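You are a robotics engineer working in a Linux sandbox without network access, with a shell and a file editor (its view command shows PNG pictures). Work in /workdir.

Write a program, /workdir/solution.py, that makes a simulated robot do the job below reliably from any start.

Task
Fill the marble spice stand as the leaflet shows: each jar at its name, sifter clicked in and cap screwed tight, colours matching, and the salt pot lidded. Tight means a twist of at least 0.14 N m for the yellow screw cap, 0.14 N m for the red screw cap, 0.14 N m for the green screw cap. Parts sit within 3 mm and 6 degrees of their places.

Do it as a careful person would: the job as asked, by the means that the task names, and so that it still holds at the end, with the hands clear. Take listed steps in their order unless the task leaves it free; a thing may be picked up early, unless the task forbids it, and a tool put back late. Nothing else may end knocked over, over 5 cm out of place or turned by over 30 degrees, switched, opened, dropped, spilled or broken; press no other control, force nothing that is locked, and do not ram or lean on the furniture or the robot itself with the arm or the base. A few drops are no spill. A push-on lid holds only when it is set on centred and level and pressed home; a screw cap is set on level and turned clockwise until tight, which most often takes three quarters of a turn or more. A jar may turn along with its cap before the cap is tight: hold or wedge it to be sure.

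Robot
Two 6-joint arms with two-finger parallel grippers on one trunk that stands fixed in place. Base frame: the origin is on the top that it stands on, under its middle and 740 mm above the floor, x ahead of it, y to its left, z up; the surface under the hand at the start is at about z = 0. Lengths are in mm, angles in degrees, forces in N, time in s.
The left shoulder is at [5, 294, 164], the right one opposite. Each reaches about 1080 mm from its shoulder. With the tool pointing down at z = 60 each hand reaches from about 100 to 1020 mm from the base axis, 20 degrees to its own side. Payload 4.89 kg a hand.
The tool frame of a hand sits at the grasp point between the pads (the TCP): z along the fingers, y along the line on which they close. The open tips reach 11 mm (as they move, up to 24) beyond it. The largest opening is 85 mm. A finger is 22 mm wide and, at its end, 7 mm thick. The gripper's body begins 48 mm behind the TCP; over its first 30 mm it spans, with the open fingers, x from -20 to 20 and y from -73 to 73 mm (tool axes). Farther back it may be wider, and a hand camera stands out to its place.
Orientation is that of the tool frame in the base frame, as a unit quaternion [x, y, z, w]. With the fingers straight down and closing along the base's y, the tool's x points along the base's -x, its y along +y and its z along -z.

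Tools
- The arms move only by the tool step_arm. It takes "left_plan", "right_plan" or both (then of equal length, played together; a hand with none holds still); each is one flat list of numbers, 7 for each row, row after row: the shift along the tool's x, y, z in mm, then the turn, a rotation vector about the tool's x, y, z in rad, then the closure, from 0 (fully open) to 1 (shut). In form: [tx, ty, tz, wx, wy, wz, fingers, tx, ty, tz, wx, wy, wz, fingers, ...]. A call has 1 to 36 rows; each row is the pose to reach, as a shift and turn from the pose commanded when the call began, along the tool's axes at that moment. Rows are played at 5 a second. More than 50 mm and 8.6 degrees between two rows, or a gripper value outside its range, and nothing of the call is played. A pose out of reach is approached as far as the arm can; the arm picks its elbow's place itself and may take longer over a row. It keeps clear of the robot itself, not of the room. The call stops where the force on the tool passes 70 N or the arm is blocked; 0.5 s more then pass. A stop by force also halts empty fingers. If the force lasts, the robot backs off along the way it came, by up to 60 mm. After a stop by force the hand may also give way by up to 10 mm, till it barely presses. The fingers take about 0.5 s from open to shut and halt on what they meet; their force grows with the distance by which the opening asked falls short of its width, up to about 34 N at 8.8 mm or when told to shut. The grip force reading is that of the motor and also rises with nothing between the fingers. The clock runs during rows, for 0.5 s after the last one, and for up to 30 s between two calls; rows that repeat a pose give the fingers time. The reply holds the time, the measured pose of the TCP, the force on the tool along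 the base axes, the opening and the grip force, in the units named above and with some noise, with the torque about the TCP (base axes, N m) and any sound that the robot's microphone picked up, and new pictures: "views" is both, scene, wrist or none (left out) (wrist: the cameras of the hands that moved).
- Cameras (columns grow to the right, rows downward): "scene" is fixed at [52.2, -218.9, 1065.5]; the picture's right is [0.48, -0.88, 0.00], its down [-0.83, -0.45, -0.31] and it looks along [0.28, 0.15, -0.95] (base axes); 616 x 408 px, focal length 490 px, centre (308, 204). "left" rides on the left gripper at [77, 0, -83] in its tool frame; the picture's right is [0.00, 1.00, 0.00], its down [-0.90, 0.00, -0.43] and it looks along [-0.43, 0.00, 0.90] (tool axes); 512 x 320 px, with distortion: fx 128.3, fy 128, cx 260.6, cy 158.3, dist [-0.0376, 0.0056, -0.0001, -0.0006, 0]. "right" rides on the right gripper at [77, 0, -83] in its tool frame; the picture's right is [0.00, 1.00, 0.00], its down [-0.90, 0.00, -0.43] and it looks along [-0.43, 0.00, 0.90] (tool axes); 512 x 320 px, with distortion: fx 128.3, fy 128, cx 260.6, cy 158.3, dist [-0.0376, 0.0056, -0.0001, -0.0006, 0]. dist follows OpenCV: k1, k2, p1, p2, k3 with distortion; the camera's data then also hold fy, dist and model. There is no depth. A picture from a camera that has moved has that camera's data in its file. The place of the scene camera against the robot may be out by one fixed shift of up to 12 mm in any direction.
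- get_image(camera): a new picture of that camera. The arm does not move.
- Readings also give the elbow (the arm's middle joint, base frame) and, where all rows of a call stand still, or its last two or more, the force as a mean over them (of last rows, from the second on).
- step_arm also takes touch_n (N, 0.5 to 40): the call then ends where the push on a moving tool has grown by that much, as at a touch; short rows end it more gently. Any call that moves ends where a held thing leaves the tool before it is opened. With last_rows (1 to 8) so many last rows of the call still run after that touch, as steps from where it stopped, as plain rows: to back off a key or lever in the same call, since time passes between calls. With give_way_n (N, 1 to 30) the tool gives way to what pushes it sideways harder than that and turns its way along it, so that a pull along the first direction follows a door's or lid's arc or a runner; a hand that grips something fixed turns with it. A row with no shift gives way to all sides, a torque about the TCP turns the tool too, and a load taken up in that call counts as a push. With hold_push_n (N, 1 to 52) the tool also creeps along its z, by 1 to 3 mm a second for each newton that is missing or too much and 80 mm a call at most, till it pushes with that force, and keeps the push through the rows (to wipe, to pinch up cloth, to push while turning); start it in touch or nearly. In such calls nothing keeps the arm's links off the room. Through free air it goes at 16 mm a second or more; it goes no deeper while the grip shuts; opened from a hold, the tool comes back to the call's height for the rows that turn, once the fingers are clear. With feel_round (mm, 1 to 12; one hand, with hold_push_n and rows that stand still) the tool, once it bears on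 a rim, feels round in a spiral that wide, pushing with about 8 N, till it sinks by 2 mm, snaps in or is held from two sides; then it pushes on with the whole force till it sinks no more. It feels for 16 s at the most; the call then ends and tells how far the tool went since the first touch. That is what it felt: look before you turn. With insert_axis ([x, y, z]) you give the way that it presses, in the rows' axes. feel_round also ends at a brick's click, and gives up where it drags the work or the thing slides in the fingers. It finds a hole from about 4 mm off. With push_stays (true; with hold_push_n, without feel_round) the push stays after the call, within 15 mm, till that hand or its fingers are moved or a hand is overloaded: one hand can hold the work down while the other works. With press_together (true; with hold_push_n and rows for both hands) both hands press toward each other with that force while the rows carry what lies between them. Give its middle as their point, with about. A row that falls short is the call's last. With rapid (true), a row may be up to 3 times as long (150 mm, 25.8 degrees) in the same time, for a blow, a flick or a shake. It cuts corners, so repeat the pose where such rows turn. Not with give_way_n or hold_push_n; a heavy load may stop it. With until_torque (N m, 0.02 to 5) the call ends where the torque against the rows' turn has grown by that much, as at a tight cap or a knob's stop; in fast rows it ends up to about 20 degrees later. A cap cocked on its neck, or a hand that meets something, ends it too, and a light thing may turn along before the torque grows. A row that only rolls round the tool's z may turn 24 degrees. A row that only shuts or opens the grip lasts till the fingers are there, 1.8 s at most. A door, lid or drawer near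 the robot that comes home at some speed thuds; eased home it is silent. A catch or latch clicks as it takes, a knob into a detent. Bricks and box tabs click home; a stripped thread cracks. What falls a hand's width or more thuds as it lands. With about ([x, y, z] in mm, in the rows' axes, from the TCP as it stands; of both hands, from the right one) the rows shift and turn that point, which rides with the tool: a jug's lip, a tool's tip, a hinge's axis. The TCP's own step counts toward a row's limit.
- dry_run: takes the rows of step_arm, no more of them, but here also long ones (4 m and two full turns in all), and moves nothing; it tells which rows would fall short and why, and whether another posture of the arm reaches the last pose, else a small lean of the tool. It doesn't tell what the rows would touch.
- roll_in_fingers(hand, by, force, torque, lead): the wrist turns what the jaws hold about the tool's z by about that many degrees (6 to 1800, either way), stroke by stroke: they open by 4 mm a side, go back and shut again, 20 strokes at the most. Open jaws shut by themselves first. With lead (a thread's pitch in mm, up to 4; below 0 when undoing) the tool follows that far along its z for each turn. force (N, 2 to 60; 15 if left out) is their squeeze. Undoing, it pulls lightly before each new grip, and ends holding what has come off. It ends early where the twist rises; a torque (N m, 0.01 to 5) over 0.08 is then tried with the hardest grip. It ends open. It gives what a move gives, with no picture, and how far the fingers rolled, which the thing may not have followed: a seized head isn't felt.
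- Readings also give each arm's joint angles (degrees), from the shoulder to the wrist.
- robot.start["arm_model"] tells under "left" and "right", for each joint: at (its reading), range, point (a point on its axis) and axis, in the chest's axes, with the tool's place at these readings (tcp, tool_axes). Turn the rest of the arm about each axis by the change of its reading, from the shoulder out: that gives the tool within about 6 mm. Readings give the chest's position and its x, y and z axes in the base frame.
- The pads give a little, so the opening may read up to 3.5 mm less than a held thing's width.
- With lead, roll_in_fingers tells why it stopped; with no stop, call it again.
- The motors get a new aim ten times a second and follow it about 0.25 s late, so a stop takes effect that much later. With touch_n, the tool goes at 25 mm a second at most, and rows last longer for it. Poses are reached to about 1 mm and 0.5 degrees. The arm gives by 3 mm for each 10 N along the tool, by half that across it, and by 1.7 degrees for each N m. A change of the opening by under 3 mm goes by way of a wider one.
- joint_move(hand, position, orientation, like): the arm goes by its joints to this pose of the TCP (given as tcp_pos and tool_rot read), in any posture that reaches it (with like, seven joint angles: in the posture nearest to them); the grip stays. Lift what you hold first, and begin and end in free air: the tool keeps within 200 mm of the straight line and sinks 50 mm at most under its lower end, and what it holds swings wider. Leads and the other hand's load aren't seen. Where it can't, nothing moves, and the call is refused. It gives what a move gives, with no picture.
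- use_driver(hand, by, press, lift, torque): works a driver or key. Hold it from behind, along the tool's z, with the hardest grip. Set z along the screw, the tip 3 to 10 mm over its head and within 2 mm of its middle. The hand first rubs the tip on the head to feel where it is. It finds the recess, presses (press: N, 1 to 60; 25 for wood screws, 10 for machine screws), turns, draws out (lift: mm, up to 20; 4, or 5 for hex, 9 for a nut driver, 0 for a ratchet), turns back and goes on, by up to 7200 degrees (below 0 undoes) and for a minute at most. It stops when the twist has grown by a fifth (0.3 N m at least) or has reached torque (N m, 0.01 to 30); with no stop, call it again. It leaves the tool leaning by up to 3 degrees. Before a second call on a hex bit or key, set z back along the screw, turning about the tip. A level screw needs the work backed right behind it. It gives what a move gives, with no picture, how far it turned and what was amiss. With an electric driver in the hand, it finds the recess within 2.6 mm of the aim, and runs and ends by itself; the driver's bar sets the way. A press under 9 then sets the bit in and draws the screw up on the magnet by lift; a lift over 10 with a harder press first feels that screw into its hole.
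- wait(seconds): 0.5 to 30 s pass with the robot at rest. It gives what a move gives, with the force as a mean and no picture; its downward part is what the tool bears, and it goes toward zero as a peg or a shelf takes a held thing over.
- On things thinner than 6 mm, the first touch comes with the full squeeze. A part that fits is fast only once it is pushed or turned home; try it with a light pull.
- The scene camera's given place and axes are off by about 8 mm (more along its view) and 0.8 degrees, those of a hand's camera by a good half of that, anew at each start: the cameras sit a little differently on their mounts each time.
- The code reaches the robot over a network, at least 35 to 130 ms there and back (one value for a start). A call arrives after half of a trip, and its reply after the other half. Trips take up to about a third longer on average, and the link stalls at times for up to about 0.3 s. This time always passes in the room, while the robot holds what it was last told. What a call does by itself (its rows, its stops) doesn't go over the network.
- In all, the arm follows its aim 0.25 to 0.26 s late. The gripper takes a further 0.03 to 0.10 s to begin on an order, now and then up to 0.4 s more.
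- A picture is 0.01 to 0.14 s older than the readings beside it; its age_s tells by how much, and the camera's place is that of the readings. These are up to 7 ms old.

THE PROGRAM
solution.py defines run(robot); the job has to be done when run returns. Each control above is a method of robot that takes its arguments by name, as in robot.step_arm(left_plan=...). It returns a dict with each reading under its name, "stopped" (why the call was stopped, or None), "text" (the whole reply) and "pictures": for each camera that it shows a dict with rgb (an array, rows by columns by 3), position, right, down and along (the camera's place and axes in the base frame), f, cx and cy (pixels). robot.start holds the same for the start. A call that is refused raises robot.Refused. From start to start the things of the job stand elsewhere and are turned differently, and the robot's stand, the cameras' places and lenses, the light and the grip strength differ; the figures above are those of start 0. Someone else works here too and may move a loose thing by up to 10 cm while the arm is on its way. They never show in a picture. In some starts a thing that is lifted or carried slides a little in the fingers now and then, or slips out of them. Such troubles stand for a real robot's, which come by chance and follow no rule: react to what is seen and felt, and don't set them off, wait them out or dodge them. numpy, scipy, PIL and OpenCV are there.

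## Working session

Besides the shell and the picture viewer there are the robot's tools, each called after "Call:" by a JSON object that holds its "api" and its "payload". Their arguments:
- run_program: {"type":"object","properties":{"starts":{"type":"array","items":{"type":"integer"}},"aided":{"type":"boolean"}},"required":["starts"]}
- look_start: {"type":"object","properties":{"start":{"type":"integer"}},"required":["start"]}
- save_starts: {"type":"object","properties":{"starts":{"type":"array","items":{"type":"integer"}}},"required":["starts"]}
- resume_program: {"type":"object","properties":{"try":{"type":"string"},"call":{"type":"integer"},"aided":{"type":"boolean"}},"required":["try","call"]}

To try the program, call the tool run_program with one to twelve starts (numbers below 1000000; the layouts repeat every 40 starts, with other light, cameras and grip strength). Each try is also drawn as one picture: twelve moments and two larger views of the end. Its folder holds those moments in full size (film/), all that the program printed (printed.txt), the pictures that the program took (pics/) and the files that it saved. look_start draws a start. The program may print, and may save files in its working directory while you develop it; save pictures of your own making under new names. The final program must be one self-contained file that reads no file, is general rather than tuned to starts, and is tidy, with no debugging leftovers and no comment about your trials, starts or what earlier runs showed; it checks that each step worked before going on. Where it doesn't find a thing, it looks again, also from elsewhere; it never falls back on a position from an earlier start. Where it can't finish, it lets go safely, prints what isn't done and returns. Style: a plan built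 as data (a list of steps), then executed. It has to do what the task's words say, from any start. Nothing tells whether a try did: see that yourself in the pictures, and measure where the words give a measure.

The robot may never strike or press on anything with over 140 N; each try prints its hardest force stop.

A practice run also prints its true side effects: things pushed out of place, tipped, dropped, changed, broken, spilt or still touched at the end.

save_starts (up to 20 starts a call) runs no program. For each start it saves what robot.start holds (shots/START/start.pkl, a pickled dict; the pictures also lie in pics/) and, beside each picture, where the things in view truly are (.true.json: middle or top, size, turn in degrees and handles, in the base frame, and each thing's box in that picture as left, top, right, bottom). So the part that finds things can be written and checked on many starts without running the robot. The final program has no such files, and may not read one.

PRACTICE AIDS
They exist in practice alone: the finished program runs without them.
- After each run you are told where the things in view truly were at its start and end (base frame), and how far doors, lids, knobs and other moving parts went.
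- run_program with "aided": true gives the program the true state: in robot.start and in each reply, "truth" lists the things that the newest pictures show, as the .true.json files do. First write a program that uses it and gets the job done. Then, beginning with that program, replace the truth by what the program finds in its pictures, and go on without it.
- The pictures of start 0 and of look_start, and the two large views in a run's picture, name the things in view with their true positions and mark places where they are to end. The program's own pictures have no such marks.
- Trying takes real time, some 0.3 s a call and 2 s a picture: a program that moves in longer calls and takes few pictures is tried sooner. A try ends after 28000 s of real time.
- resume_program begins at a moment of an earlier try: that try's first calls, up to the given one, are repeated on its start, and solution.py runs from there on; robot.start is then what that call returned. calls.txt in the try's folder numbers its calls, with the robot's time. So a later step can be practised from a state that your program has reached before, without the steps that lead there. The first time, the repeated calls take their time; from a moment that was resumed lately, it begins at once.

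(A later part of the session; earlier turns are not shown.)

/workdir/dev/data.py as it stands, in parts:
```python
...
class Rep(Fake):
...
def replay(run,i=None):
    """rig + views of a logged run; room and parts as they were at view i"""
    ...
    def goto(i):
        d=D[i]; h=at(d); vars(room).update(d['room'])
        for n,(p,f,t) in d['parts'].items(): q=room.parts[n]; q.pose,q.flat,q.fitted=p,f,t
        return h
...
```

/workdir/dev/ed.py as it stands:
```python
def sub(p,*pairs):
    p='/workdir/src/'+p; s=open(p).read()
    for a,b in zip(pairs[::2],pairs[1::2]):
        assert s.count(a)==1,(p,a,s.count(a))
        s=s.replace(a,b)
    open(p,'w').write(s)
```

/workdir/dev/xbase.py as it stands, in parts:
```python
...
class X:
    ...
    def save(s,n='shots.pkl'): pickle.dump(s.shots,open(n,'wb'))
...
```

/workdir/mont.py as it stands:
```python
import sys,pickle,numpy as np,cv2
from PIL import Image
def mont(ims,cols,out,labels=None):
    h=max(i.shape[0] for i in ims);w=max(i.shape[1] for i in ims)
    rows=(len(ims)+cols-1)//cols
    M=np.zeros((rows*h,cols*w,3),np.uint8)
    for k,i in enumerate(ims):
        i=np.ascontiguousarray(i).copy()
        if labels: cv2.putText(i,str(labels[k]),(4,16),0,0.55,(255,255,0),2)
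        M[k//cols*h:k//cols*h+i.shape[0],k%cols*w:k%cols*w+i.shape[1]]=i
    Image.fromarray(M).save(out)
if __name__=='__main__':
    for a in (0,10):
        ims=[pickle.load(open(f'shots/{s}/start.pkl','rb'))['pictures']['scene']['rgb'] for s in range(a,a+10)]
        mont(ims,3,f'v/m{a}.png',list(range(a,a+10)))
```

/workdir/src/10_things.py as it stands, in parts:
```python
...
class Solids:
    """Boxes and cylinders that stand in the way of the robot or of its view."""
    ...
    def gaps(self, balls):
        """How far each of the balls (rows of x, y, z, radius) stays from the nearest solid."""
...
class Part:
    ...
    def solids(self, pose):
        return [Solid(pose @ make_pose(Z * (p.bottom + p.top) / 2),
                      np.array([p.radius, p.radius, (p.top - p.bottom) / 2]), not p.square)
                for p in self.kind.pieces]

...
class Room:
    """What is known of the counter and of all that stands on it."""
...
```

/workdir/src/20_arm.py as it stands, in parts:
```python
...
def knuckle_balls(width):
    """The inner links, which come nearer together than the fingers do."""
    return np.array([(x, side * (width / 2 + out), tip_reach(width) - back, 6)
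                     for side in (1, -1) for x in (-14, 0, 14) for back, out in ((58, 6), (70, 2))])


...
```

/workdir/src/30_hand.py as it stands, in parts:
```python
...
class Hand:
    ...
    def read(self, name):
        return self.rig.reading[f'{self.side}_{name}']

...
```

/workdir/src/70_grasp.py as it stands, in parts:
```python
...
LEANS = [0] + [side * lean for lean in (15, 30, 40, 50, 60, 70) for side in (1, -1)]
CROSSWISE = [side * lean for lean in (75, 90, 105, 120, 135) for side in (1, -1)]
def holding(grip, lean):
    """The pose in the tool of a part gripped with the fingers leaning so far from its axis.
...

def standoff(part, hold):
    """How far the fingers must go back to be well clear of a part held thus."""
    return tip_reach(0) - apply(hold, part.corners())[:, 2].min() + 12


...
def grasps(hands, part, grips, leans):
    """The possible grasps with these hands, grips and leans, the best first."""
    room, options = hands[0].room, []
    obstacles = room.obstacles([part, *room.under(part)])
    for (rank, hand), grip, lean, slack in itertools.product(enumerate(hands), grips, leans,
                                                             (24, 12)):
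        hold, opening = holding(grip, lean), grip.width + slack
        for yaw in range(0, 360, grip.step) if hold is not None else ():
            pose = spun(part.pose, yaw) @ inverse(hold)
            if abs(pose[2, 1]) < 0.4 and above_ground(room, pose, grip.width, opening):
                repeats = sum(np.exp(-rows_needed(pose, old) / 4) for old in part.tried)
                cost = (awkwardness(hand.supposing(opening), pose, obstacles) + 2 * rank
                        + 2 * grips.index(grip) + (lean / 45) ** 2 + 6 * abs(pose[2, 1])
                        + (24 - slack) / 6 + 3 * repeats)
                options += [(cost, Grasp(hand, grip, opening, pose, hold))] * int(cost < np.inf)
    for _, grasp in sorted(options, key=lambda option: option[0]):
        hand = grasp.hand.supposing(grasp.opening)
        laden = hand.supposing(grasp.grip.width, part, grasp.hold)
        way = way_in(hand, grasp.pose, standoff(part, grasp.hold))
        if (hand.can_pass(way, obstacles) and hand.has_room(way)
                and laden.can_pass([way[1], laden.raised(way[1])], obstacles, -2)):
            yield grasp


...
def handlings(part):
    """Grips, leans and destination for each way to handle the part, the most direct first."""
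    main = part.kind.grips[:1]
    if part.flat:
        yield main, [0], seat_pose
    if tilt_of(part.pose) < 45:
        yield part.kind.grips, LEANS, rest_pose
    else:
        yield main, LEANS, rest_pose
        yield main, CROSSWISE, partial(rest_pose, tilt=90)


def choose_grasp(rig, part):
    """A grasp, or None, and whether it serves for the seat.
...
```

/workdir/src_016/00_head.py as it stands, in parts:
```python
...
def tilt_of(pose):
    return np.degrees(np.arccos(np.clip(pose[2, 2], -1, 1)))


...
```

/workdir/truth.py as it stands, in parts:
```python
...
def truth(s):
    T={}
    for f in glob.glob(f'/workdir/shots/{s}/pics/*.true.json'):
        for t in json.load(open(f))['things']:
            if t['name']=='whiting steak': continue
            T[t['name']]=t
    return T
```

```bash
cd /workdir && cat dev/ed.py dev/load.py dev/feas.py dev/forty.sh dev/data.py && cat dev/hooks.py dev/log.py mk.sh lg.sh
```

```text
def sub(p,*pairs):
    p='/workdir/src/'+p; s=open(p).read()
    for a,b in zip(pairs[::2],pairs[1::2]):
        assert s.count(a)==1,(p,a,s.count(a))
        s=s.replace(a,b)
    open(p,'w').write(s)
import glob,sys,os,pickle,time
sys.path.insert(0,'/workdir')
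for f in sorted(glob.glob('/workdir/src/*.py')): exec(compile(open(f).read(),f,'exec'))
np.set_printoptions(precision=2,suppress=True,linewidth=200)
exec(open('dev/data.py').read())
import json
def full_truth(s):
    T=truth(s)
    for k in RUNS:
        if k%40==s:
            T0=pickle.load(open(RUNS[k],'rb'))[9]['truth']; T={**T0,**T}
    return T
def fake_rig(s):
    st=pickle.load(open(f'shots/{s}/start.pkl','rb')); rig=Rig(Fake(st)); room=rig.room; T=full_truth(s); room_from_truth(room,T)
    for side,n in (('left','beige jar board'),('right','grey cap board')):
        room.boards[side]=make_pose((*T[n]['centre'][:2],0),turn(Z,T[n]['yaw']+90)) if n in T else make_pose((1320,330,0))
    W=[t['centre'] for f in glob.glob(f'shots/{s}/pics/*.true.json') for t in json.load(open(f))['things'] if t['name']=='whiting steak']
    y=np.mean(W,axis=0)[1] if W else room.boards['left'][1,3]+200
    y=max(420,20+50*round((y-20)/50)) if W else y
    room.dish=make_pose((616,y,0)); room.left_wall=y+165
    for p in room.parts.values():
        if p.pose is not None:
            p.flat=tilt_of(p.pose)<2.5
            L=pickle.load(open('dev/lying.pkl','rb'))
            if (s,p.name) in L: p.pose=L[s,p.name]
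            elif not p.flat:
                m=p.middle; b=room.beside_boards(np.array([m,m+X,m+Y])); d=np.array([b[1]-b[0],b[2]-b[0],0])
                R=turn(np.cross(Z,d)+1e-6*X,tilt_of(p.pose))@turn(Z,heading(p.pose[:3,0])); p.pose=make_pose(m-R[:,2]*p.height/2,R)
                p.pose=shifted(p.pose,-Z*min(p.lowest(p.pose),0))
    for h in rig.hands: rig.robot.put(h.side,make_pose((400,-300*MIRROR[h.side][1],340),pointing_down(0)))
    rig.reading.update(rig.robot.st)
    return rig
if __name__=='__main__':
  for s in [int(a) for a in sys.argv[1:]]:
    rig=fake_rig(s); room=rig.room; o=[]; t0=time.time()
    for step in PLAN:
        p=room.parts[step.part]; tag=p.name[:3]+p.kind.name[0]
        if p.pose is None: pass
        else:
            for _ in range(4):
                try:
                    g,direct=choose_grasp(rig,p); h=g.hand; back=standoff(p,g.hold)
                    h.set_fingers(g.opening); top,before,pose=way_in(h,g.pose,back); h.travel(top,[before,pose]); h.slide(before); h.slide(pose); h.set_fingers(g.grip.width)
                    h.load,h.grip,h.hold=p,g.grip,g.hold; h.withdraw(back)
                    if direct:
                        P=seat_pose(h,p,g.grip,g.hold); h.travel(h.raised(P)); h.slide(P); release(h); h.withdraw(); break
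                    P=rest_pose(g.hand,p,g.grip,g.hold)
                    if P is None: P=rest_pose(g.hand,p,g.grip,g.hold,90)
                    h.travel(h.raised(P),way_in(h,P,back)); h.slide(P); release(h,16); h.withdraw(back)
                except Trouble as e: o.append(f'{tag} {e}'); [setattr(h,'load',None) for h in rig.hands]; break
                lean=180-tilt_of(g.hold)
                if lean>45 or p.kind.grips.index(g.grip): o.append(f'{tag}({g.hand.side[0]} l{lean:.0f}'+' neck'*p.kind.grips.index(g.grip)+')')
                p.flat=tilt_of(p.pose)<1
            else: o.append(tag+' NOSEAT')
        p.fitted=True; p.pose=room.seat(p)
    o and print(s,' '.join(o),f'{time.time()-t0:.0f}s',flush=True)
export OMP_NUM_THREADS=1 OPENBLAS_NUM_THREADS=1; python3 $1 $(seq 0 19) > /tmp/o1 2>&1 & python3 $1 $(seq 20 39) >/tmp/o2 2>&1; wait; cat /tmp/o1 /tmp/o2
exec(open('/workdir/dev/load.py').read()); exec(open('/workdir/dev/fake.py').read())
from mont import mont
RUNS={int(f.split('start')[1].split('/')[0]):f for f in sorted(glob.glob('/workdir/runs/01[13]_*/data.pkl'))}
class Rep(Fake):
    def get_image(s,camera): return {'pictures':{camera:s.pic}}
def load(s,f=None):
    D=pickle.load(open(f or RUNS[s],'rb')); r=Rep({**D[0]['reading'],'pictures':{d['side']:d['pic'] for d in D}}); rig=Rig(r); V=[]
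    for d in D:
        rig.reading.update(d['reading']); r.pic=d['pic']; h=getattr(rig,d['side']); h.load,h.hold=(rig.room.parts[d['load']],d['hold']) if d.get('load') else (None,None); v=View(h); v.d=d; v.tag=d['tag']; v.truth=d['truth']; V.append(v)
    return rig,V
def tr(v,name): return v.truth.get(NAMES.get(name,name))
def crop(v,p,r=40,z=3,draw=None):
    u=v.pixels(np.array(p,float)); M=np.array([[z,0,z*(r-u[0])],[0,z,z*(r-u[1])]])
    im=cv2.warpAffine(np.clip(v.rgb,0,255).astype(np.uint8),M,(int(2*r*z),int(2*r*z)),flags=cv2.INTER_CUBIC)
    for pts,c in draw or []:
        for q in pts: cv2.circle(im,tuple(int(x*8) for x in M@[*q,1]),8,c,-1,shift=3)
    return im
def loadc(s):
    rig,V=load(s); M=pickle.load(open('/workdir/dev/mounts.pkl','rb'))
    for h in rig.hands: h.mount[:]=M[s,h.side]
    return rig,V
def samp(v,P):
    m=v.pixels(P).astype(np.float32); return cv2.remap(v.rgb,m,None,cv2.INTER_CUBIC)
def tpose(v,n):
    r=Room(); room_from_truth(r,v.truth); return r.parts[n].pose
def setup(s):
    rig,V=loadc(s); W=[v for v in V if v.tag=='survey']; room=rig.room; T=V[-1].truth
    room_from_truth(room,T); room.left_wall=search_left_wall(W)
    room.boards={side:make_pose((*T[n]['centre'][:2],0),turn(Z,T[n]['yaw']+90)) for side,n in (('left','beige jar board'),('right','grey cap board'))}
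    return rig,V,W
def replay(run,i=None):
    """rig + views of a logged run; room and parts as they were at view i"""
    D=pickle.load(open(f'/workdir/runs/{run}/data.pkl','rb'))
    for d in D: d['pic']['rgb']=cv2.imdecode(d['pic']['rgb'],1)
    r=Rep({**D[0]['reading'],'pictures':{d['side']:d['pic'] for d in D}}); rig=Rig(r); V=[]; room=rig.room
    def at(d):
        rig.reading.update(d['reading']); r.st.update(d['reading']); r.pic=d['pic']; h=getattr(rig,d['side'])
        for g in rig.hands: g.width=g.opening=min(g.read('grip_width'),85); g.load=None
        h.load,h.hold=(room.parts[d['load']],d['hold']) if d.get('load') else (None,None); h.grip=d['grip'] and Grip(*d['grip']); return h
    for d in D:
        h=at(d); v=View(h); v.d=d; v.tag=d['tag']; v.truth=d['truth']; V.append(v)
    for h in rig.hands: h.mount[:]=[d['mount'] for d in D if d['side']==h.side][-1]
    def goto(i):
        d=D[i]; h=at(d); vars(room).update(d['room'])
        for n,(p,f,t) in d['parts'].items(): q=room.parts[n]; q.pose,q.flat,q.fitted=p,f,t
        return h
    rig.goto=goto
    if i is not None: goto(i)
    return rig,V
def show(v,p,pose,r=28,z=5,shape=None,ob=None):
    shape=shape or partial(part_edges,p); e=shape(apply(inverse(pose),v.eye)); P=apply(pose,e.points); P=P[v.sees(P,ob)]
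    s=sight(v,shape,pose,2.5,ob); d=[(v.pixels(P),(255,0,255))] if len(P) else []
    if s: d.append((s.pixels,(0,255,255)))
    return crop(v,apply(pose,Z*(p.height/2 if p else 40)),r=r,z=z,draw=d)
_wrap('get_bearings', lambda r,rig: _serr()+''.join(f'\n        {p.name}: {None if p.pose is None else p.middle} flat {p.flat} {_err(p,p.pose)}' for p in rig.room.parts.values()))
_wrap('carry_out', None, lambda rig,step: '=========== '+step.part)
_wrap('inspect', lambda r,rig,p: f'{r} {p.middle} flat {p.flat} {_err(p,p.pose)}')
_wrap('search_around', None, lambda rig,p: p.name)
_wrap('search_everywhere', None, lambda rig,p: p.name)
_wrap('find_stand', None, lambda *a: '')
_wrap('take', lambda r,p,g: f'done w {g.hand.width}', lambda p,g: f'{g.hand.side} grip {g.grip.width} open {g.opening} lean {180-tilt_of(g.hold):.0f} tooltilt {180-tilt_of(g.pose):.0f} yaw {yaw_of(g.pose):.0f}')
_wrap('track_part', lambda r,v,room,p,pose,*a,**k: f'{p.name} agreed {r[1]:.2f} moved {r[0][:3,3]-pose[:3,3]} {_err(p,r[0])}')
_wrap('track_stand', lambda r,*a,**k: f'{r} {_serr()}')
_wrap('check_hold', lambda r,h,v: f'{_err(h.load,v.tool@h.hold)} gripz {inverse(h.hold)[2,3]:.1f}')
_wrap('set_down', None, lambda h,*a: '')
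_wrap('release', lambda r,h,*a: f'{h.pose[:3,3]}')
_wrap('press', lambda r,*a: f'{r}')
_wrap('locate_stand', lambda r,*a: f'{r} {_serr()}')
_wrap('adopt', lambda r,m: f'{m.part.name} score {m.score:.2f} {m.part.middle} {_err(m.part,m.pose)}' if 'review' in _G.stack or 'search_around' in _G.stack else None)
_wrap('review')
_wrap('look_at_seat')
_wrap('set_on')
_wrap('draw_out', None, lambda rig,p: p.name)


# ---- development hooks: log only, never change what the program does
import pickle, time, traceback, functools
np.set_printoptions(precision=1, suppress=True, linewidth=200)
_N = {'turmeric jar':'square turmeric jar','paprika jar':'square paprika jar','parsley jar':'square parsley jar','yellow cap':'yellow screw cap','red cap':'red screw cap','green cap':'green screw cap'}
class _G: rig=None; T={}; D=[]; depth=0; stack=[]; f=None; calls=0; fresh=set()
def _log(*a):
    _G.f.write(f'{_G.rig.reading["t"]:6.1f} #{_G.calls:<4}' + '  '*_G.depth + ' '.join(str(x) for x in a) + '\n'); _G.f.flush()
def _err(part, pose):
    t=_G.T.get(_N.get(part.name,part.name))
    if not t or pose is None: return ''
    m=apply(pose,Z*part.height/2); s=f'err {m-t["centre"]} tilt {tilt_of(pose):.1f}/{t["tilt"]}'
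    if part.kind is JAR and t['tilt']<10: s+=f' dyaw {wrapped(heading(pose[:3,0])-t["yaw"],90):.1f}'
    return s+('' if t['name'] in _G.fresh else ' (old)')
def _serr():
    t=_G.T.get('marble spice stand'); s=_G.rig.room.stand
    return f'stand err {s[:2,3]-t["centre"][:2]} {wrapped(heading(s[:3,0])-t["yaw"]):.1f}' if t and s is not None else ''
_call=Rig.call
def _c(self, control, **k):
    _G.rig=self; _G.calls+=1
    r=_call(self, control, **k)
    if r.get('truth'):
        _G.fresh={t['name'] for t in r['truth']}
        for t in r['truth']: _G.T[t['name']]=t
    txt=r.get('text','')
    heard=[l for l in txt.split('\n') if 'heard' in l and 'nothing' not in l]
    opts={a:b for a,b in k.items() if 'plan' not in a and a!='camera'}
    if r.get('stopped') or heard or control not in ('step_arm','get_image') or set(opts)-{'touch_n'}:
        side=k.get('hand') or ('left' if 'left_plan' in k else 'right')
        st=str(r.get('stopped')); st='touch' if 'changed by as much as was asked' in st else st[:200]
        _log('>',side[0],' '.join(f'{a}={b}' for a,b in opts.items() if a!='hand'),'|',st,*heard,np.array(r[side+'_tcp_pos']),'F',np.array(r[side+'_contact_force']),'w',r[side+'_grip_width'],{a:b for a,b in r.items() if not a.startswith(("left","right","chest","stopped")) and a not in('text','pictures','truth','t','stopped','heard')} or '')
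    return r
Rig.call=_c
_vinit=View.__init__
def _v(self, hand):
    _vinit(self, hand); rig=hand.rig; room=rig.room; self.index=len(_G.D)
    pic=dict(rig.reading['pictures'][hand.side]); pic['rgb']=cv2.imencode('.png',np.asarray(pic['rgb']))[1]
    _G.D.append(dict(tag='/'.join(_G.stack),side=hand.side,reading={k:v for k,v in rig.reading.items() if k not in('pictures','arm_model','text','truth')},pic=pic,truth=dict(_G.T),
        load=hand.load and hand.load.name,hold=hand.hold,grip=hand.grip and tuple(hand.grip),mount=hand.mount.copy(),call=_G.calls,
        room=dict(stand=room.stand,leaflet=room.leaflet,dish=room.dish,boards=dict(room.boards),left_wall=room.left_wall,play=dict(room.play)),parts={n:(p.pose,p.flat,p.fitted) for n,p in room.parts.items()}))
View.__init__=_v
def _wrap(name, after=None, before=None):
    if name not in globals(): return
    f=globals()[name]
    @functools.wraps(f)
    def g(*a, **k):
        if before: _log(name, before(*a, **k)); _G.depth+=1
        _G.stack.append(name); t0=time.process_time()
        try: r=f(*a, **k)
        except Trouble as e:
            if not getattr(e,'seen',0): e.seen=1; _log('TROUBLE in',name,':',e,*[f"{h.side[0]} {h.pose[:3,3]} F {np.array(h.read('contact_force'))} w {h.width}" for h in _G.rig.hands])
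            raise
        finally: _G.stack.pop(); _G.depth-=bool(before)
        msg=after and after(r, *a, **k)
        if msg: _log(name, f'v{len(_G.D)-1}', msg)
        return r
    globals()[name]=g
exec(_HOOKS)
_run=run
def run(robot):
    _G.f=open('log.txt','w')
    try: _run(robot)
    except Exception: traceback.print_exc(); _G.f.write(traceback.format_exc())
    finally:
        _log('END cpu',round(time.process_time()),'views',len(_G.D)); pickle.dump(_G.D,open('data.pkl','wb'))
# dev build with logging hooks
cd /workdir; { cat src/*.py; echo; echo "_HOOKS=r'''"; cat dev/hooks.py; echo "'''"; cat dev/log.py; [ -n "$1" ] && cat $1; } > solution.py; python3 -c "import ast;ast.parse(open('solution.py').read())"
# lg.sh run from-pattern lines
sed -E 's/stopped in row [0-9]+ \([a-z]+ hand\): the force on the tool changed by as much as was asked[^[]*/touch /; s/\{"(left|right).*//' runs/$1/log.txt | awk -v p="$2" 'f||$0~p{f=1;print}' | head -${3:-40} | cut -c1-${4:-220}
```

```bash
cd /workdir && cat dev/fake.py dev/reg.py dev/reg.sh dev/regshow.py dev/moves.py truth.py; ls runs dev
```

```text
from truth import truth
NAMES={'turmeric jar':'square turmeric jar','paprika jar':'square paprika jar','parsley jar':'square parsley jar','yellow cap':'yellow screw cap','red cap':'red screw cap','green cap':'green screw cap'}
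def room_from_truth(room,T):
    if 'marble spice stand' in T:
        t=T['marble spice stand']; room.stand=make_pose((*t['centre'][:2],0),turn(Z,t['yaw']))
    if 'spice stand leaflet' in T:
        t=T['spice stand leaflet']; R=turn(Z,t['yaw']+90); room.leaflet=make_pose(np.array([*t['centre'][:2],0])-96*R[:,0],R)
    for n,p in room.parts.items():
        t=T.get(NAMES.get(n,n))
        if t:
            R=turn(Z,t['yaw'])@turn(Y,t['tilt']); p.pose=make_pose(np.array(t['centre'])-R[:,2]*p.height/2,R)
class Fake:
    """kinematic stand-in for the robot"""
    class Refused(Exception): pass
    def __init__(s,st): s.start=st; s.st=dict(st); s.t=0; s.n=0
    def pose(s,h): return make_pose(s.st[h+'_tcp_pos'],Rotation.from_quat(s.st[h+'_tool_rot']).as_matrix())
    def put(s,h,P):
        lo,hi=JOINT_LOW.copy(),JOINT_HIGH.copy(); JOINT_LOW[:]=lo-4; JOINT_HIGH[:]=hi+4; q=joints_for(h,P); JOINT_LOW[:]=lo; JOINT_HIGH[:]=hi
        assert q is not None
        s.st.update({h+'_tcp_pos':P[:3,3],h+'_tool_rot':Rotation.from_matrix(P[:3,:3]).as_quat(),h+'_joint angles':np.insert(q,2,0)})
    def step_arm(s,**k):
        for h in('left','right'):
            if h+'_plan' in k:
                R=np.array(k[h+'_plan']).reshape(-1,7); assert len(R)<=36
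                P=[s.pose(h)]+[s.pose(h)@small_pose(np.r_[r[:3],np.degrees(r[3:6])]) for r in R]
                for a,b in zip(P,P[1:]):
                    d=difference(a,b); assert np.linalg.norm(d[:3])<50 and np.linalg.norm(d[3:])<8.6,d
                s.put(h,P[-1]); s.st[h+'_grip_width']=85*(1-R[-1,6]); s.t+=len(R)*.2+.6
        return {**s.st,'stopped':None}
    def get_image(s,camera):
        s.n+=1; p=dict(s.start['pictures'][camera]); R=s.pose(camera)[:3,:3]
        p.update(right=R@[0,1,0],down=R@[-.903,0,-.4297],along=R@[-.4297,0,.903]); return {**s.st,'pictures':{camera:p}}
# offline regression over logged looks: python3 dev/reg.py <half 0/1> <out> [run glob]
exec(open('/workdir/dev/data.py').read())
half=int(sys.argv[1]); pat=sys.argv[3] if len(sys.argv)>3 else '01[5-9]_*'
runs=sorted(f.split('/')[-2] for f in glob.glob(f'/workdir/runs/{pat}/data.pkl'))[half::2]
out=[]
def rec(kind,run,i,views,room,m,chosen):
    p=m.part; t=tr(views[-1],p.name) or next((tr(v,p.name) for v in V if tr(v,p.name)),None)
    if not t: return
    ob=room.obstacles([p]); sup=support(views,partial(part_edges,p),m.pose,ob) or [0]
    out.append(dict(kind=kind,run=run,i=i,name=p.name,err=apply(m.pose,Z*p.height/2)-t['centre'],tilt=tilt_of(m.pose),ttilt=t['tilt'],flat=m.flat,score=m.score,sup=sup,like=likeness(views,part_sketch(p),m.pose[None])[0],chosen=chosen,pose=m.pose))
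for run in runs:
    rig,V=replay(run); room=rig.room
    if not any('inspect' in v.tag for v in V): continue
    groups=[]
    for i,v in enumerate(V):
        if v.tag.endswith('inspect'):
            if groups and groups[-1][-1]==i-1 and len(groups[-1])<3: groups[-1].append(i)
            else: groups.append([i])
    for g in groups:
        rig.goto(g[0]); views=[V[i] for i in g]
        if len(views)<2: continue
        part=next(room.parts[s.part] for s in PLAN if not room.parts[s.part].fitted)
        if part.pose is None: continue
        ms=[measure(views,room,part,part.pose),*candidates(views,room,part,part.middle)]; b=best_of(ms)
        for m in ms: rec('inspect',run,g[0],views,room,m,m is b)
    W=[v for v in V if v.tag.startswith('get_bearings')][-16:]; rig.goto(len(W))
    for p in room.parts.values(): p.pose=None; p.fitted=False
    for p in room.parts.values():
        ms=candidates(W,room,p); b=best_of(ms)
        for m in ms: rec('survey',run,0,best_views(W,apply(m.pose,Z*p.height/2),room.obstacles(),5) or W,room,m,m is b)
        if not ms: print(run,p.name,'no candidate')
pickle.dump(out,open(f'/tmp/{sys.argv[2]}{half}.pkl','wb'))
export OMP_NUM_THREADS=1 OPENBLAS_NUM_THREADS=1; cd /workdir; python3 dev/reg.py 0 $1 "${2:-01[5-9]_*}" & python3 dev/reg.py 1 $1 "${2:-01[5-9]_*}"; wait
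import pickle,sys,numpy as np,collections
np.set_printoptions(precision=1,suppress=True,linewidth=200)
O=sum((pickle.load(open(f'/tmp/{sys.argv[1]}{h}.pkl','rb')) for h in (0,1)),[])
def line(o): return f"{o['kind'][:4]} {o['run']} v{o['i']} {o['name']} err {o['err']} tilt {o['tilt']:.0f}/{o['ttilt']} flat {int(o['flat'])} score {o['score']:.2f} sup {np.mean(o['sup']):.2f} min {min(o['sup']):.2f} like {o['like']:.2f}"
for kind,tol in (('inspect',1.6),('survey',6)):
    C=[o for o in O if o['kind']==kind and o['chosen']]
    print(kind,len(C),'chosen')
    for o in C:
        if np.linalg.norm(o['err'])>tol or abs(o['tilt']-o['ttilt'])>tol*3 or o['score']<(0.45 if kind=='inspect' else 0.25): print('  ',line(o))
    F=sorted([o for o in O if o['kind']==kind and np.linalg.norm(o['err'])>20],key=lambda o:-o['score'])
    print(' best false:'); [print('  ',line(o)) for o in F[:int(sys.argv[2]) if len(sys.argv)>2 else 6]]
    K=collections.defaultdict(list)
    for o in C:
        if np.linalg.norm(o['err'])<tol*2: K[o['name']].append((o['score'],np.mean(o['sup']),o['like']))
    for k,a in K.items(): print('    ',k,len(a),' | '.join(' '.join(f'{x:.2f}' for x in np.percentile(c,[0,50])) for c in np.array(a).T))
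import numpy as np,pickle,glob,sys
np.set_printoptions(precision=0,suppress=True,linewidth=200)
for f in sorted(glob.glob(f'runs/{sys.argv[1]}/data.pkl')):
    D=pickle.load(open(f,'rb')); last={}; held=set(); o=[]
    for i,d in enumerate(D):
        if d['load']: held.add(d['load'].replace(' cap',' screw cap'))
        for n,t in d['truth'].items():
            c=np.array(t['centre'])
            if n in last and np.linalg.norm(c-last[n])>8 and not any(n.endswith(h) for h in held) and 'steak' not in n: o.append(f'v{i} t{d["reading"]["t"]:.0f} {n} {last[n]}->{c} [{d["tag"].split("/")[-1]}]')
            last[n]=c
    print(f[5:16],*o[:3],sep=' | ')
import json,glob
def truth(s):
    T={}
    for f in glob.glob(f'/workdir/shots/{s}/pics/*.true.json'):
        for t in json.load(open(f))['things']:
            if t['name']=='whiting steak': continue
            T[t['name']]=t
    return T
dev:
cal.py
d1.py
d2.py
d3.py
data.py
dry.py
e1.py
e2.py
e3.py
e4.py
e5.py
e6.py
ed.py
fake.py
feas.py
forty.sh
guard.py
hold.py
hooks.py
hues.py
kin0.py
load.py
log.py
lying.pkl
mounts.pkl
moves.py
near.py
near2.py
reg.py
reg.sh
regshow.py
t1.py
two.sh
vis0.py
xbase.py

runs:
002_start1
004_start0
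005_start0
006_start0
007_start0
008_start0
009_start0
010_start27
011_start19
011_start2
011_start38
011_start6
012_start2
013_start14
013_start21
013_start26
013_start35
013_start37
013_start39
013_start43
013_start50
013_start55
013_start67
014_start27
015_start0
015_start1
015_start4
016_start1
016_start10
016_start11
016_start12
016_start14
016_start2
016_start3
016_start5
016_start6
016_start7
016_start8
016_start9
017_start1
017_start11
017_start13
017_start15
017_start16
017_start21
017_start22
017_start26
017_start3
017_start35
017_start37
017_start38
```

```bash
cd /workdir && ls v | head -80; ls pics | head; ls runs/004_start0 runs/004_start0/pics | head -40
```

```text
a.png
b.png
c.png
m0.png
m10.png
m20.png
m30.png
map.png
mast.png
mos.png
runs/004_start0:
calls.txt
film
film.png
pics
printed.txt
solution.py

runs/004_start0/pics:
000_left.json
000_left.png
000_right.json
000_right.png
000_scene.json
000_scene.png
002_left.json
002_left.png
003_left.json
003_left.png
004_left.json
004_left.png
006_left.json
006_left.png
007_left.json
007_left.png
008_left.json
008_left.png
011_left.json
011_left.png
013_left.json
013_left.png
014_left.json
014_left.png
016_right.json
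016_right.png
017_right.json
017_right.png
018_right.json
018_right.png
```

```bash
cd /workdir && python3 -c "
from PIL import Image
import glob
fs=sorted(glob.glob('runs/004_start0/pics/0*_left.png')+glob.glob('runs/004_start0/pics/0*_right.png'))
print(fs)
ims=[Image.open(f).convert('RGB') for f in fs]
W=512;H=320;c=3
M=Image.new('RGB',(W*c,H*((len(ims)+c-1)//c)))
for i,im in enumerate(ims): M.paste(im,((i%c)*W,(i//c)*H))
M.save('v/a.png'); print(M.size)
"; ls runs/002_start1/pics
```

```text
['runs/004_start0/pics/000_left.png', 'runs/004_start0/pics/000_right.png', 'runs/004_start0/pics/002_left.png', 'runs/004_start0/pics/003_left.png', 'runs/004_start0/pics/004_left.png', 'runs/004_start0/pics/006_left.png', 'runs/004_start0/pics/007_left.png', 'runs/004_start0/pics/008_left.png', 'runs/004_start0/pics/011_left.png', 'runs/004_start0/pics/013_left.png', 'runs/004_start0/pics/014_left.png', 'runs/004_start0/pics/016_right.png', 'runs/004_start0/pics/017_right.png', 'runs/004_start0/pics/018_right.png']
(1536, 1600)
000_left.json
000_left.png
000_right.json
000_right.png
000_scene.json
000_scene.png
```

View /workdir/v/a.png

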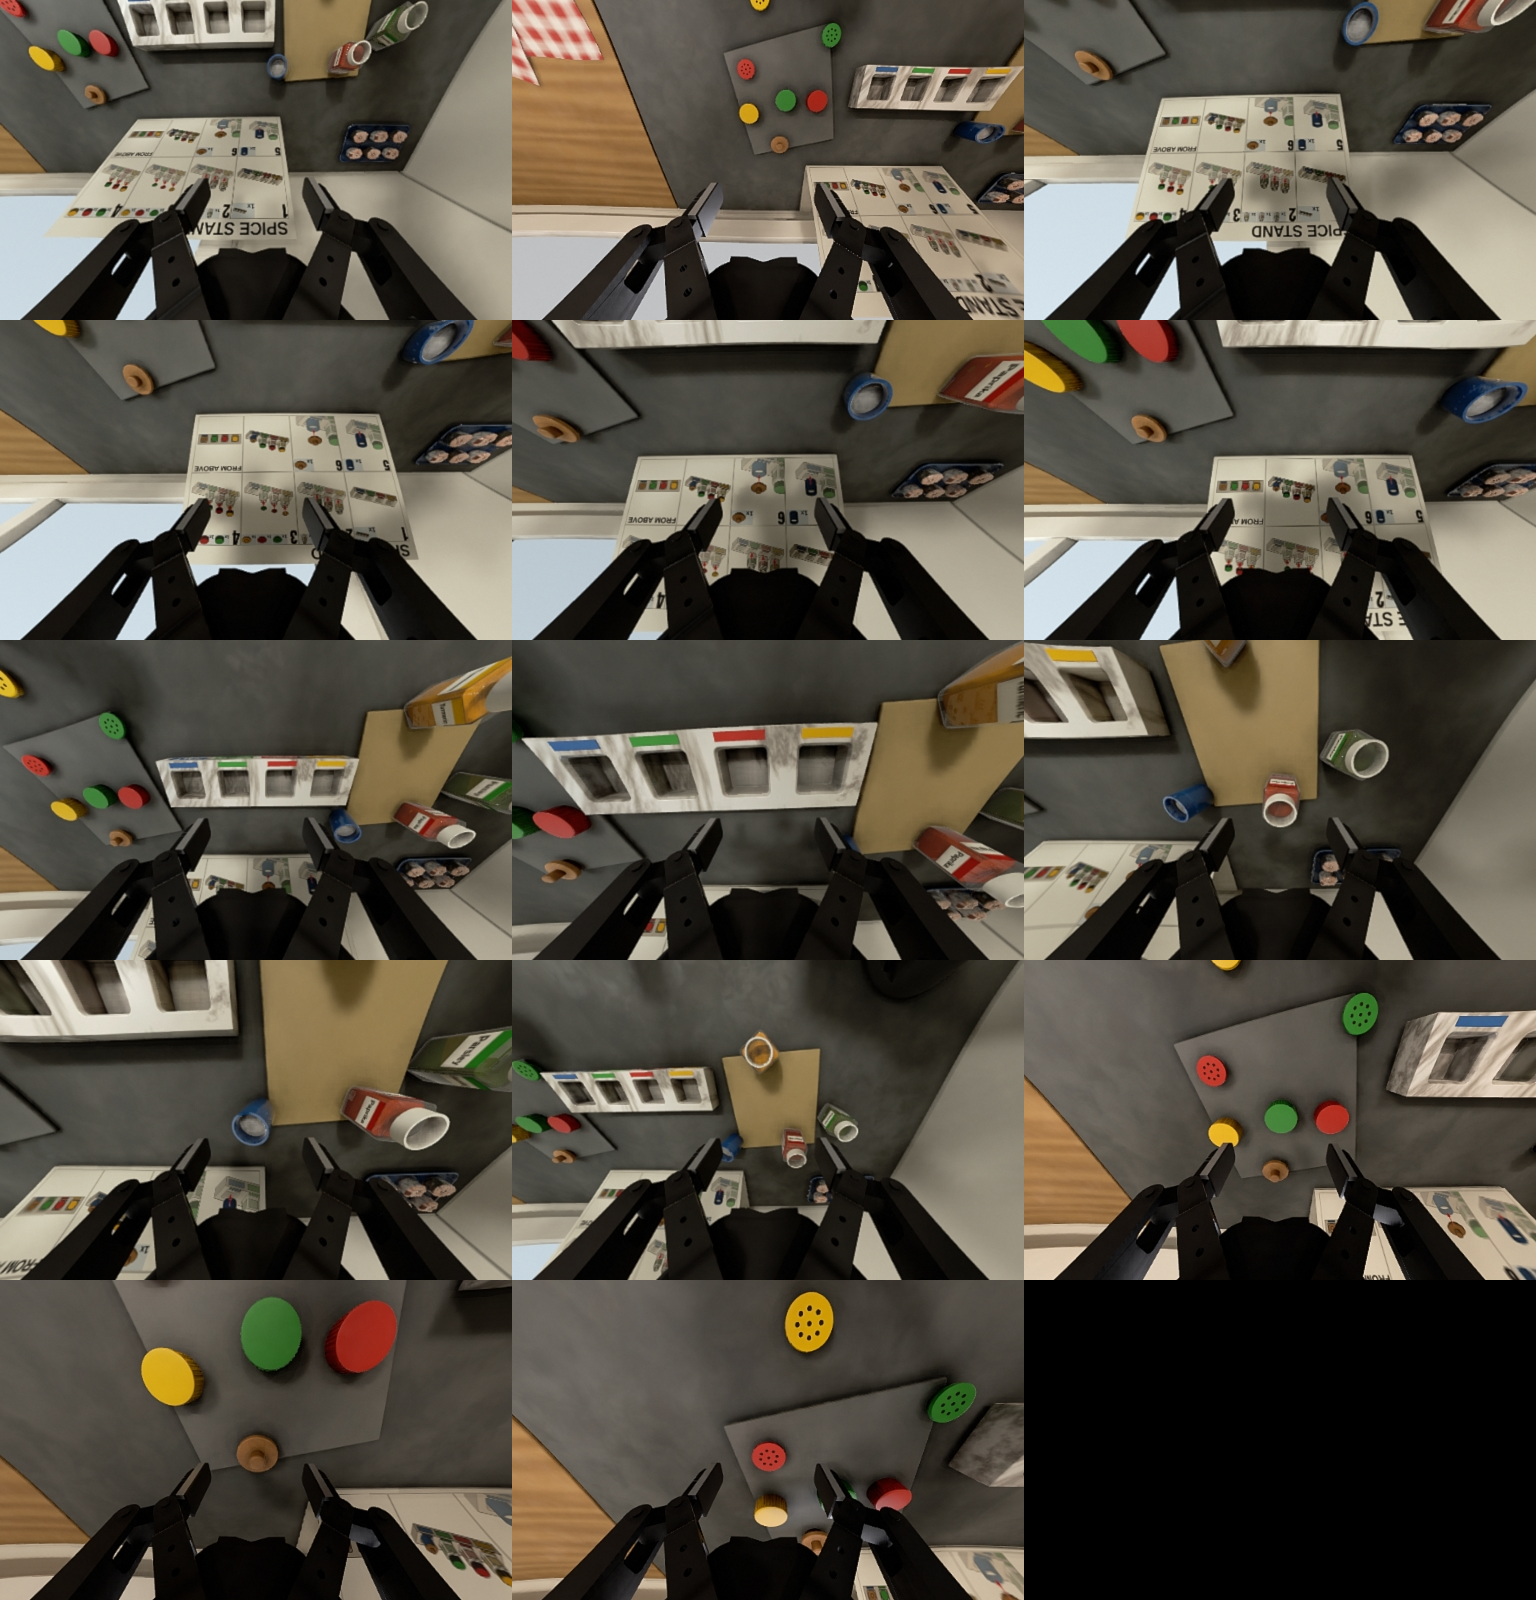

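```bash
cd /workdir && cp -r src src_017b && python3 - <<'E'
exec(open('dev/ed.py').read())
sub('70_grasp.py',
'''def standoff(part, hold):''','''def holdings(part, grips, leans):
    """Each grip, lean and hold in which the part bears on the pads and clears the knuckles."""
    for grip, lean in itertools.product(grips, leans):
        hold = holding(grip, lean)
        if hold is not None and Solids(part.solids(hold)).gaps(knuckle_balls(grip.width)).min() > 2:
            yield grip, lean, hold


def standoff(part, hold):''',
'''    for (rank, hand), grip, lean, slack in itertools.product(enumerate(hands), grips, leans,
                                                             (24, 12)):
        hold, opening = holding(grip, lean), grip.width + slack
        for yaw in range(0, 360, grip.step) if hold is not None else ():
''','''    for (rank, hand), (grip, lean, hold), slack in itertools.product(
            enumerate(hands), holdings(part, grips, leans), (24, 12)):
        opening = grip.width + slack
        for yaw in range(0, 360, grip.step):
''',
'''        yield main, CROSSWISE, partial(rest_pose, tilt=90)''','''        yield part.kind.grips, CROSSWISE, partial(rest_pose, tilt=90)''')
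E
cat > /tmp/t.py <<'E'
exec(open('/workdir/dev/data.py').read())
r=Room()
for n in ('paprika jar','red cap','red sifter','salt pot','salt pot lid'):
    p=r.parts[n]
    for g in p.kind.grips:
        print(n,g,[(l,round(Solids(p.solids(holding(g,l))).gaps(knuckle_balls(g.width)).min(),1)) for l in LEANS+CROSSWISE if l>=0 and holding(g,l) is not None])
E
python3 /tmp/t.py | sed 's/np.float64//g'
```

```text
paprika jar Grip(width=44, height=55, depth=14, step=90) [(0, (8.9)), (15, (9.5)), (30, (11.7)), (40, (13.0)), (50, (12.5)), (60, (11.9)), (70, (13.3)), (75, (13.6)), (90, (16.8)), (105, (11.9)), (120, (4.9)), (135, (0.0))]
paprika jar Grip(width=36, height=82, depth=6, step=15) [(0, (40.4)), (15, (38.4)), (30, (35.8)), (40, (34.9)), (50, (34.3)), (60, (33.9)), (70, (29.6)), (75, (27.8)), (90, (24.1)), (105, (19.7)), (120, (12.9)), (135, (2.5))]
paprika jar Grip(width=44, height=30, depth=14, step=90) [(0, (0.0)), (15, (0.0)), (30, (0.0)), (40, (0.3)), (50, (1.0)), (60, (4.9)), (70, (9.7)), (75, (11.9)), (90, (16.8)), (105, (11.9)), (120, (5.7)), (135, (6.0))]
red cap Grip(width=44, height=12, depth=8, step=15) [(0, (36.4)), (15, (34.2)), (30, (31.3)), (40, (29.8)), (50, (28.9)), (60, (28.6)), (70, (28.0)), (75, (28.1)), (90, (29.3)), (105, (27.3)), (120, (26.7)), (135, (26.6))]
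red sifter Grip(width=36, height=8.5, depth=3.7, step=15) [(0, (47.1)), (15, (44.9)), (30, (42.1)), (40, (40.9)), (135, (38.9))]
salt pot Grip(width=44, height=43, depth=12, step=15) [(0, (28.5)), (15, (26.9)), (30, (26.3)), (40, (25.8)), (50, (25.0)), (60, (24.4)), (70, (23.7)), (75, (24.5)), (90, (25.9)), (105, (21.5)), (120, (16.4)), (135, (9.1))]
salt pot lid Grip(width=18, height=23.5, depth=7, step=15) [(0, (40.9)), (15, (40.0)), (30, (38.8)), (40, (38.6)), (50, (37.0)), (60, (32.7)), (70, (29.2)), (75, (27.6)), (90, (24.2)), (105, (21.0)), (120, (20.4)), (135, (19.8))]
```

```bash
cd /workdir && python3 dev/moves.py '01[5-7]_*'; sed -n 1,60p dev/near2.py
```

```text
015_start0/
015_start1/
015_start4/
016_start1/
016_start10 | v78 t756 salt pot [411. 297.  36.]->[414. 321.  36.] [inspect]
016_start11
016_start12
016_start14
016_start2/ | v83 t638 red screw cap [328. -92.  18.]->[ 327. -100.   18.] [look_at_seat] | v83 t638 green screw cap [ 331. -174.   18.]->[ 330. -182.   18.] [look_at_seat] | v83 t638 grey cap board [ 340. -173.    4.]->[ 339. -182.    4.] [look_at_seat]
016_start3/ | v47 t332 red sifter [ 177. -510.    5.]->[ 147. -455.    5.] [take]
016_start5/
016_start6/ | v77 t589 yellow screw cap [ 340. -343.   18.]->[ 407. -354.   18.] [take]
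016_start7/
016_start8/
016_start9/ | v85 t831 salt pot [452. 119.  28.]->[468.  81.  28.] [take]
017_start1/ | v85 t669 green screw cap [ 334. -290.   18.]->[ 323. -204.   18.] [take]
017_start11 | v51 t347 red sifter [ 156. -310.   12.]->[ 121. -260.    5.] [take]
017_start13
017_start15 | v30 t174 square parsley jar [162. 353.  52.]->[171. 363.  52.] [inspect] | v88 t660 red screw cap [ 323. -206.   18.]->[ 385. -277.   18.] [take]
017_start16
017_start21 | v41 t277 square parsley jar [154. 254.  22.]->[122. 210.  22.] [take]
017_start22 | v111 t567 red sifter [ 261. -361.   13.]->[ 278. -309.   13.] [take]
017_start26 | v2 t11 square parsley jar [133. 303.  44.]->[156. 323.  44.] [get_bearings] | v28 t173 square parsley jar [157. 319.  44.]->[164. 326.  44.] [inspect] | v33 t218 square parsley jar [164. 326.  44.]->[169. 334.  44.] [inspect]
017_start3/
017_start35
017_start37 | v26 t156 square paprika jar [507. 332.  22.]->[544. 262.  22.] [take]
017_start38
exec(open('dev/feas.py').read().split("if __name__")[0])
Hand.feel=lambda s,g,f=5,shift=42: (s.slide(shifted(g,Z*5*(f==3))),f==3)[1]
for n in sys.argv[1].split(','):
  for b in (-60,-20,20,60,100):
    o=[]
    for r in (84,88,94,100,106):
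        rig=fake_rig(5); room=rig.room; t0=time.time()
        for q in room.parts.values(): q.pose=None
        p=room.parts[n]; m=MIRROR['right']
        p.pose=make_pose((SHOULDER*[1,1,0]+r*turn(Z,b)@X)*m,turn(Z,25)); p.flat=True
        try: draw_out(rig,p); o.append(f'{r}:{rig.right.distance_to(p.middle):.0f} t{180-tilt_of(rig.right.pose):.0f} {time.time()-t0:.0f}s')
        except Trouble as e: o.append(f'{r}:{e}')
    print(n,b,*o,sep=' | ',flush=True)
```

```bash
cd /workdir && sh lg.sh 017_start37 paprika 60 200 | sed -n 12,45p; cat > /tmp/t.py <<'E'
exec(open('/workdir/dev/data.py').read())
rig,V=replay('017_start37'); i=len(V)-1; rig.goto(i); room=rig.room
print(room.leaflet,room.dish[:3,3],room.left_wall); p=room.parts['paprika jar']; print(p.pose,p.middle)
print(V[i].truth['spice stand leaflet'])
t0=time.time(); g,d=choose_grasp(rig,p); print(g and (g.hand.side,g.grip,180-tilt_of(g.hold),180-tilt_of(g.pose)),d,time.time()-t0)
mont([np.uint8(v.rgb) for v in V[-4:]],2,'v/a.png',[v.tag for v in V[-4:]])
E
python3 /tmp/t.py
```

```text
  96.7 #45    inspect v18 True [195.8 132.6  44. ] flat True err [-0.2 -0.4  0. ] tilt 0.0/0 dyaw -0.3
  96.7 #45    take left grip 44 open 68 lean 0 tooltilt 0 yaw -90
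 103.6 #49      track_part v19 turmeric jar agreed 0.94 moved [ 0.3  0.  -0. ] err [ 0.1 -0.4 -0. ] tilt 0.0/0 dyaw 0.7
 113.3 #56    take v19 done w 43.9
 115.5 #58    check_hold v20 err [ 0.5 -0.3 -0.4] tilt 0.1/0 dyaw -0.5 gripz 63.3
 119.2 #60    track_stand v21 True stand err [ 0.2 -0.7] -0.1
 119.2 #60    check_hold v21 err [ 0.3 -0.3 -0.5] tilt 0.6/1 dyaw -0.1 gripz 63.3
 128.7 #64    > l touch_n=7 | touch [340.3 136.3  77.4] F [0.3 0.  0.7] w 43.9 
 130.1 #65    release v21 [340.3 136.3  77.3]
 132.8 #68    track_stand v22 True stand err [ 0.2 -0.3] -0.1
 132.8 #68    track_part v22 turmeric jar agreed 0.93 moved [-0.7 -0.6  0. ] err [-0.4  0.5 -0. ] tilt 0.0/0 dyaw -0.1
 132.8 #68  carry_out =========== paprika jar
 140.6 #74    inspect v25 True [507.5 332.1  22.3] flat False err [0.5 0.1 0.3] tilt 89.6/90
 140.6 #74    take left grip 44 open 68 lean 70 tooltilt 20 yaw 166
 155.6 #79      track_part v26 paprika jar agreed 0.06 moved [ 0.8  2.2 -0.9] err [-35.7  72.3  -0.6] tilt 89.6/90
 155.6 #79      TROUBLE in take : the paprika jar is not where it was l [539.2 324.3  83.6] F [-0.5  0.6  0.2] w 67.7 r [ 304.8 -128.6  300.3] F [ 0.6 -0.2  0.7] w 85.0
 169.0 #87    inspect v29 False [544.6 262.1  22.3] flat False err [0.6 0.1 0.3] tilt 89.6/90
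 177.1 #93    inspect v32 True [545.  262.2  21.8] flat False err [ 1.   0.2 -0.2] tilt 89.8/90
 177.1 #93    draw_out paprika jar
 177.1 #93      TROUBLE in draw_out : the paprika jar is out of reach l [541.5 263.6 139.1] F [0.1 0.  0.5] w 68.1 r [ 304.6 -128.5  300.3] F [-0.1 -0.2  0. ] w 85.0
 185.9 #99    inspect v35 True [544.9 261.9  21.9] flat False err [ 0.9 -0.1 -0.1] tilt 89.6/90
 185.9 #99    draw_out paprika jar
 185.9 #99      TROUBLE in draw_out : the paprika jar is out of reach l [542.6 262.3 138.5] F [-0.3 -0.5  0.3] w 68.1 r [ 304.6 -128.4  300.3] F [ 0.2 -1.3 -0.1] w 85.0
 195.5 #105   inspect v38 True [545.  261.8  21.7] flat False err [ 1.  -0.2 -0.3] tilt 89.7/90
 195.5 #105   draw_out paprika jar
 195.5 #105     TROUBLE in draw_out : the paprika jar is out of reach l [542.4 262.7 139.6] F [ 0.2 -0.5  0.3] w 68.1 r [ 304.6 -128.5  300.3] F [0.  0.1 0.3] w 85.0
 205.2 #111   inspect v41 True [545.  262.1  21.6] flat False err [ 1.   0.1 -0.4] tilt 89.7/90
 205.2 #111   draw_out paprika jar
 205.2 #111     TROUBLE in draw_out : the paprika jar is out of reach l [542.1 262.9 138.1] F [-0.9  0.2  0.5] w 68.3 r [ 304.7 -128.4  300.3] F [ 0.2 -0.8  0.1] w 85.0
 214.2 #117   inspect v44 True [544.7 262.3  22.5] flat False err [0.7 0.3 0.5] tilt 89.9/90
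 214.2 #117   draw_out paprika jar
 214.2 #117     TROUBLE in draw_out : the paprika jar is out of reach l [542.7 262.  139.6] F [ 0.1 -0.1 -0.6] w 67.9 r [ 304.7 -128.4  300.3] F [0.6 0.9 0.7] w 85.0
 214.2 #117   TROUBLE in carry_out : giving up on the paprika jar l [542.7 262.  139.6] F [ 0.1 -0.1 -0.6] w 67.9 r [ 304.7 -128.4  300.3] F [0.6 0.9 0.7] w 85.0
 223.6 #120 END cpu 81 views 45
[[  1.    -0.01   0.   516.45]
 [  0.01   1.     0.    -2.19]
 [  0.     0.     1.     0.  ]
 [  0.     0.     0.     1.  ]] [616.76 522.04   0.  ] 690
[[  0.     0.07   1.   501.1 ]
 [ -0.01   1.    -0.07 265.03]
 [ -1.    -0.01   0.01  21.35]
 [  0.     0.     0.     1.  ]] [545.   262.13  21.6 ]
{'name': 'spice stand leaflet', 'centre': [614.0, -3.0, 133.0], 'size': [420.0, 193.0, 265.0], 'yaw': -89.0, 'tilt': 0, 'foot_top_z': [0.0, 265.0]}
('left', Grip(width=44, height=30, depth=14, step=90), np.float64(105.0), np.float64(15.334632175920348)) False 0.6683340072631836
```

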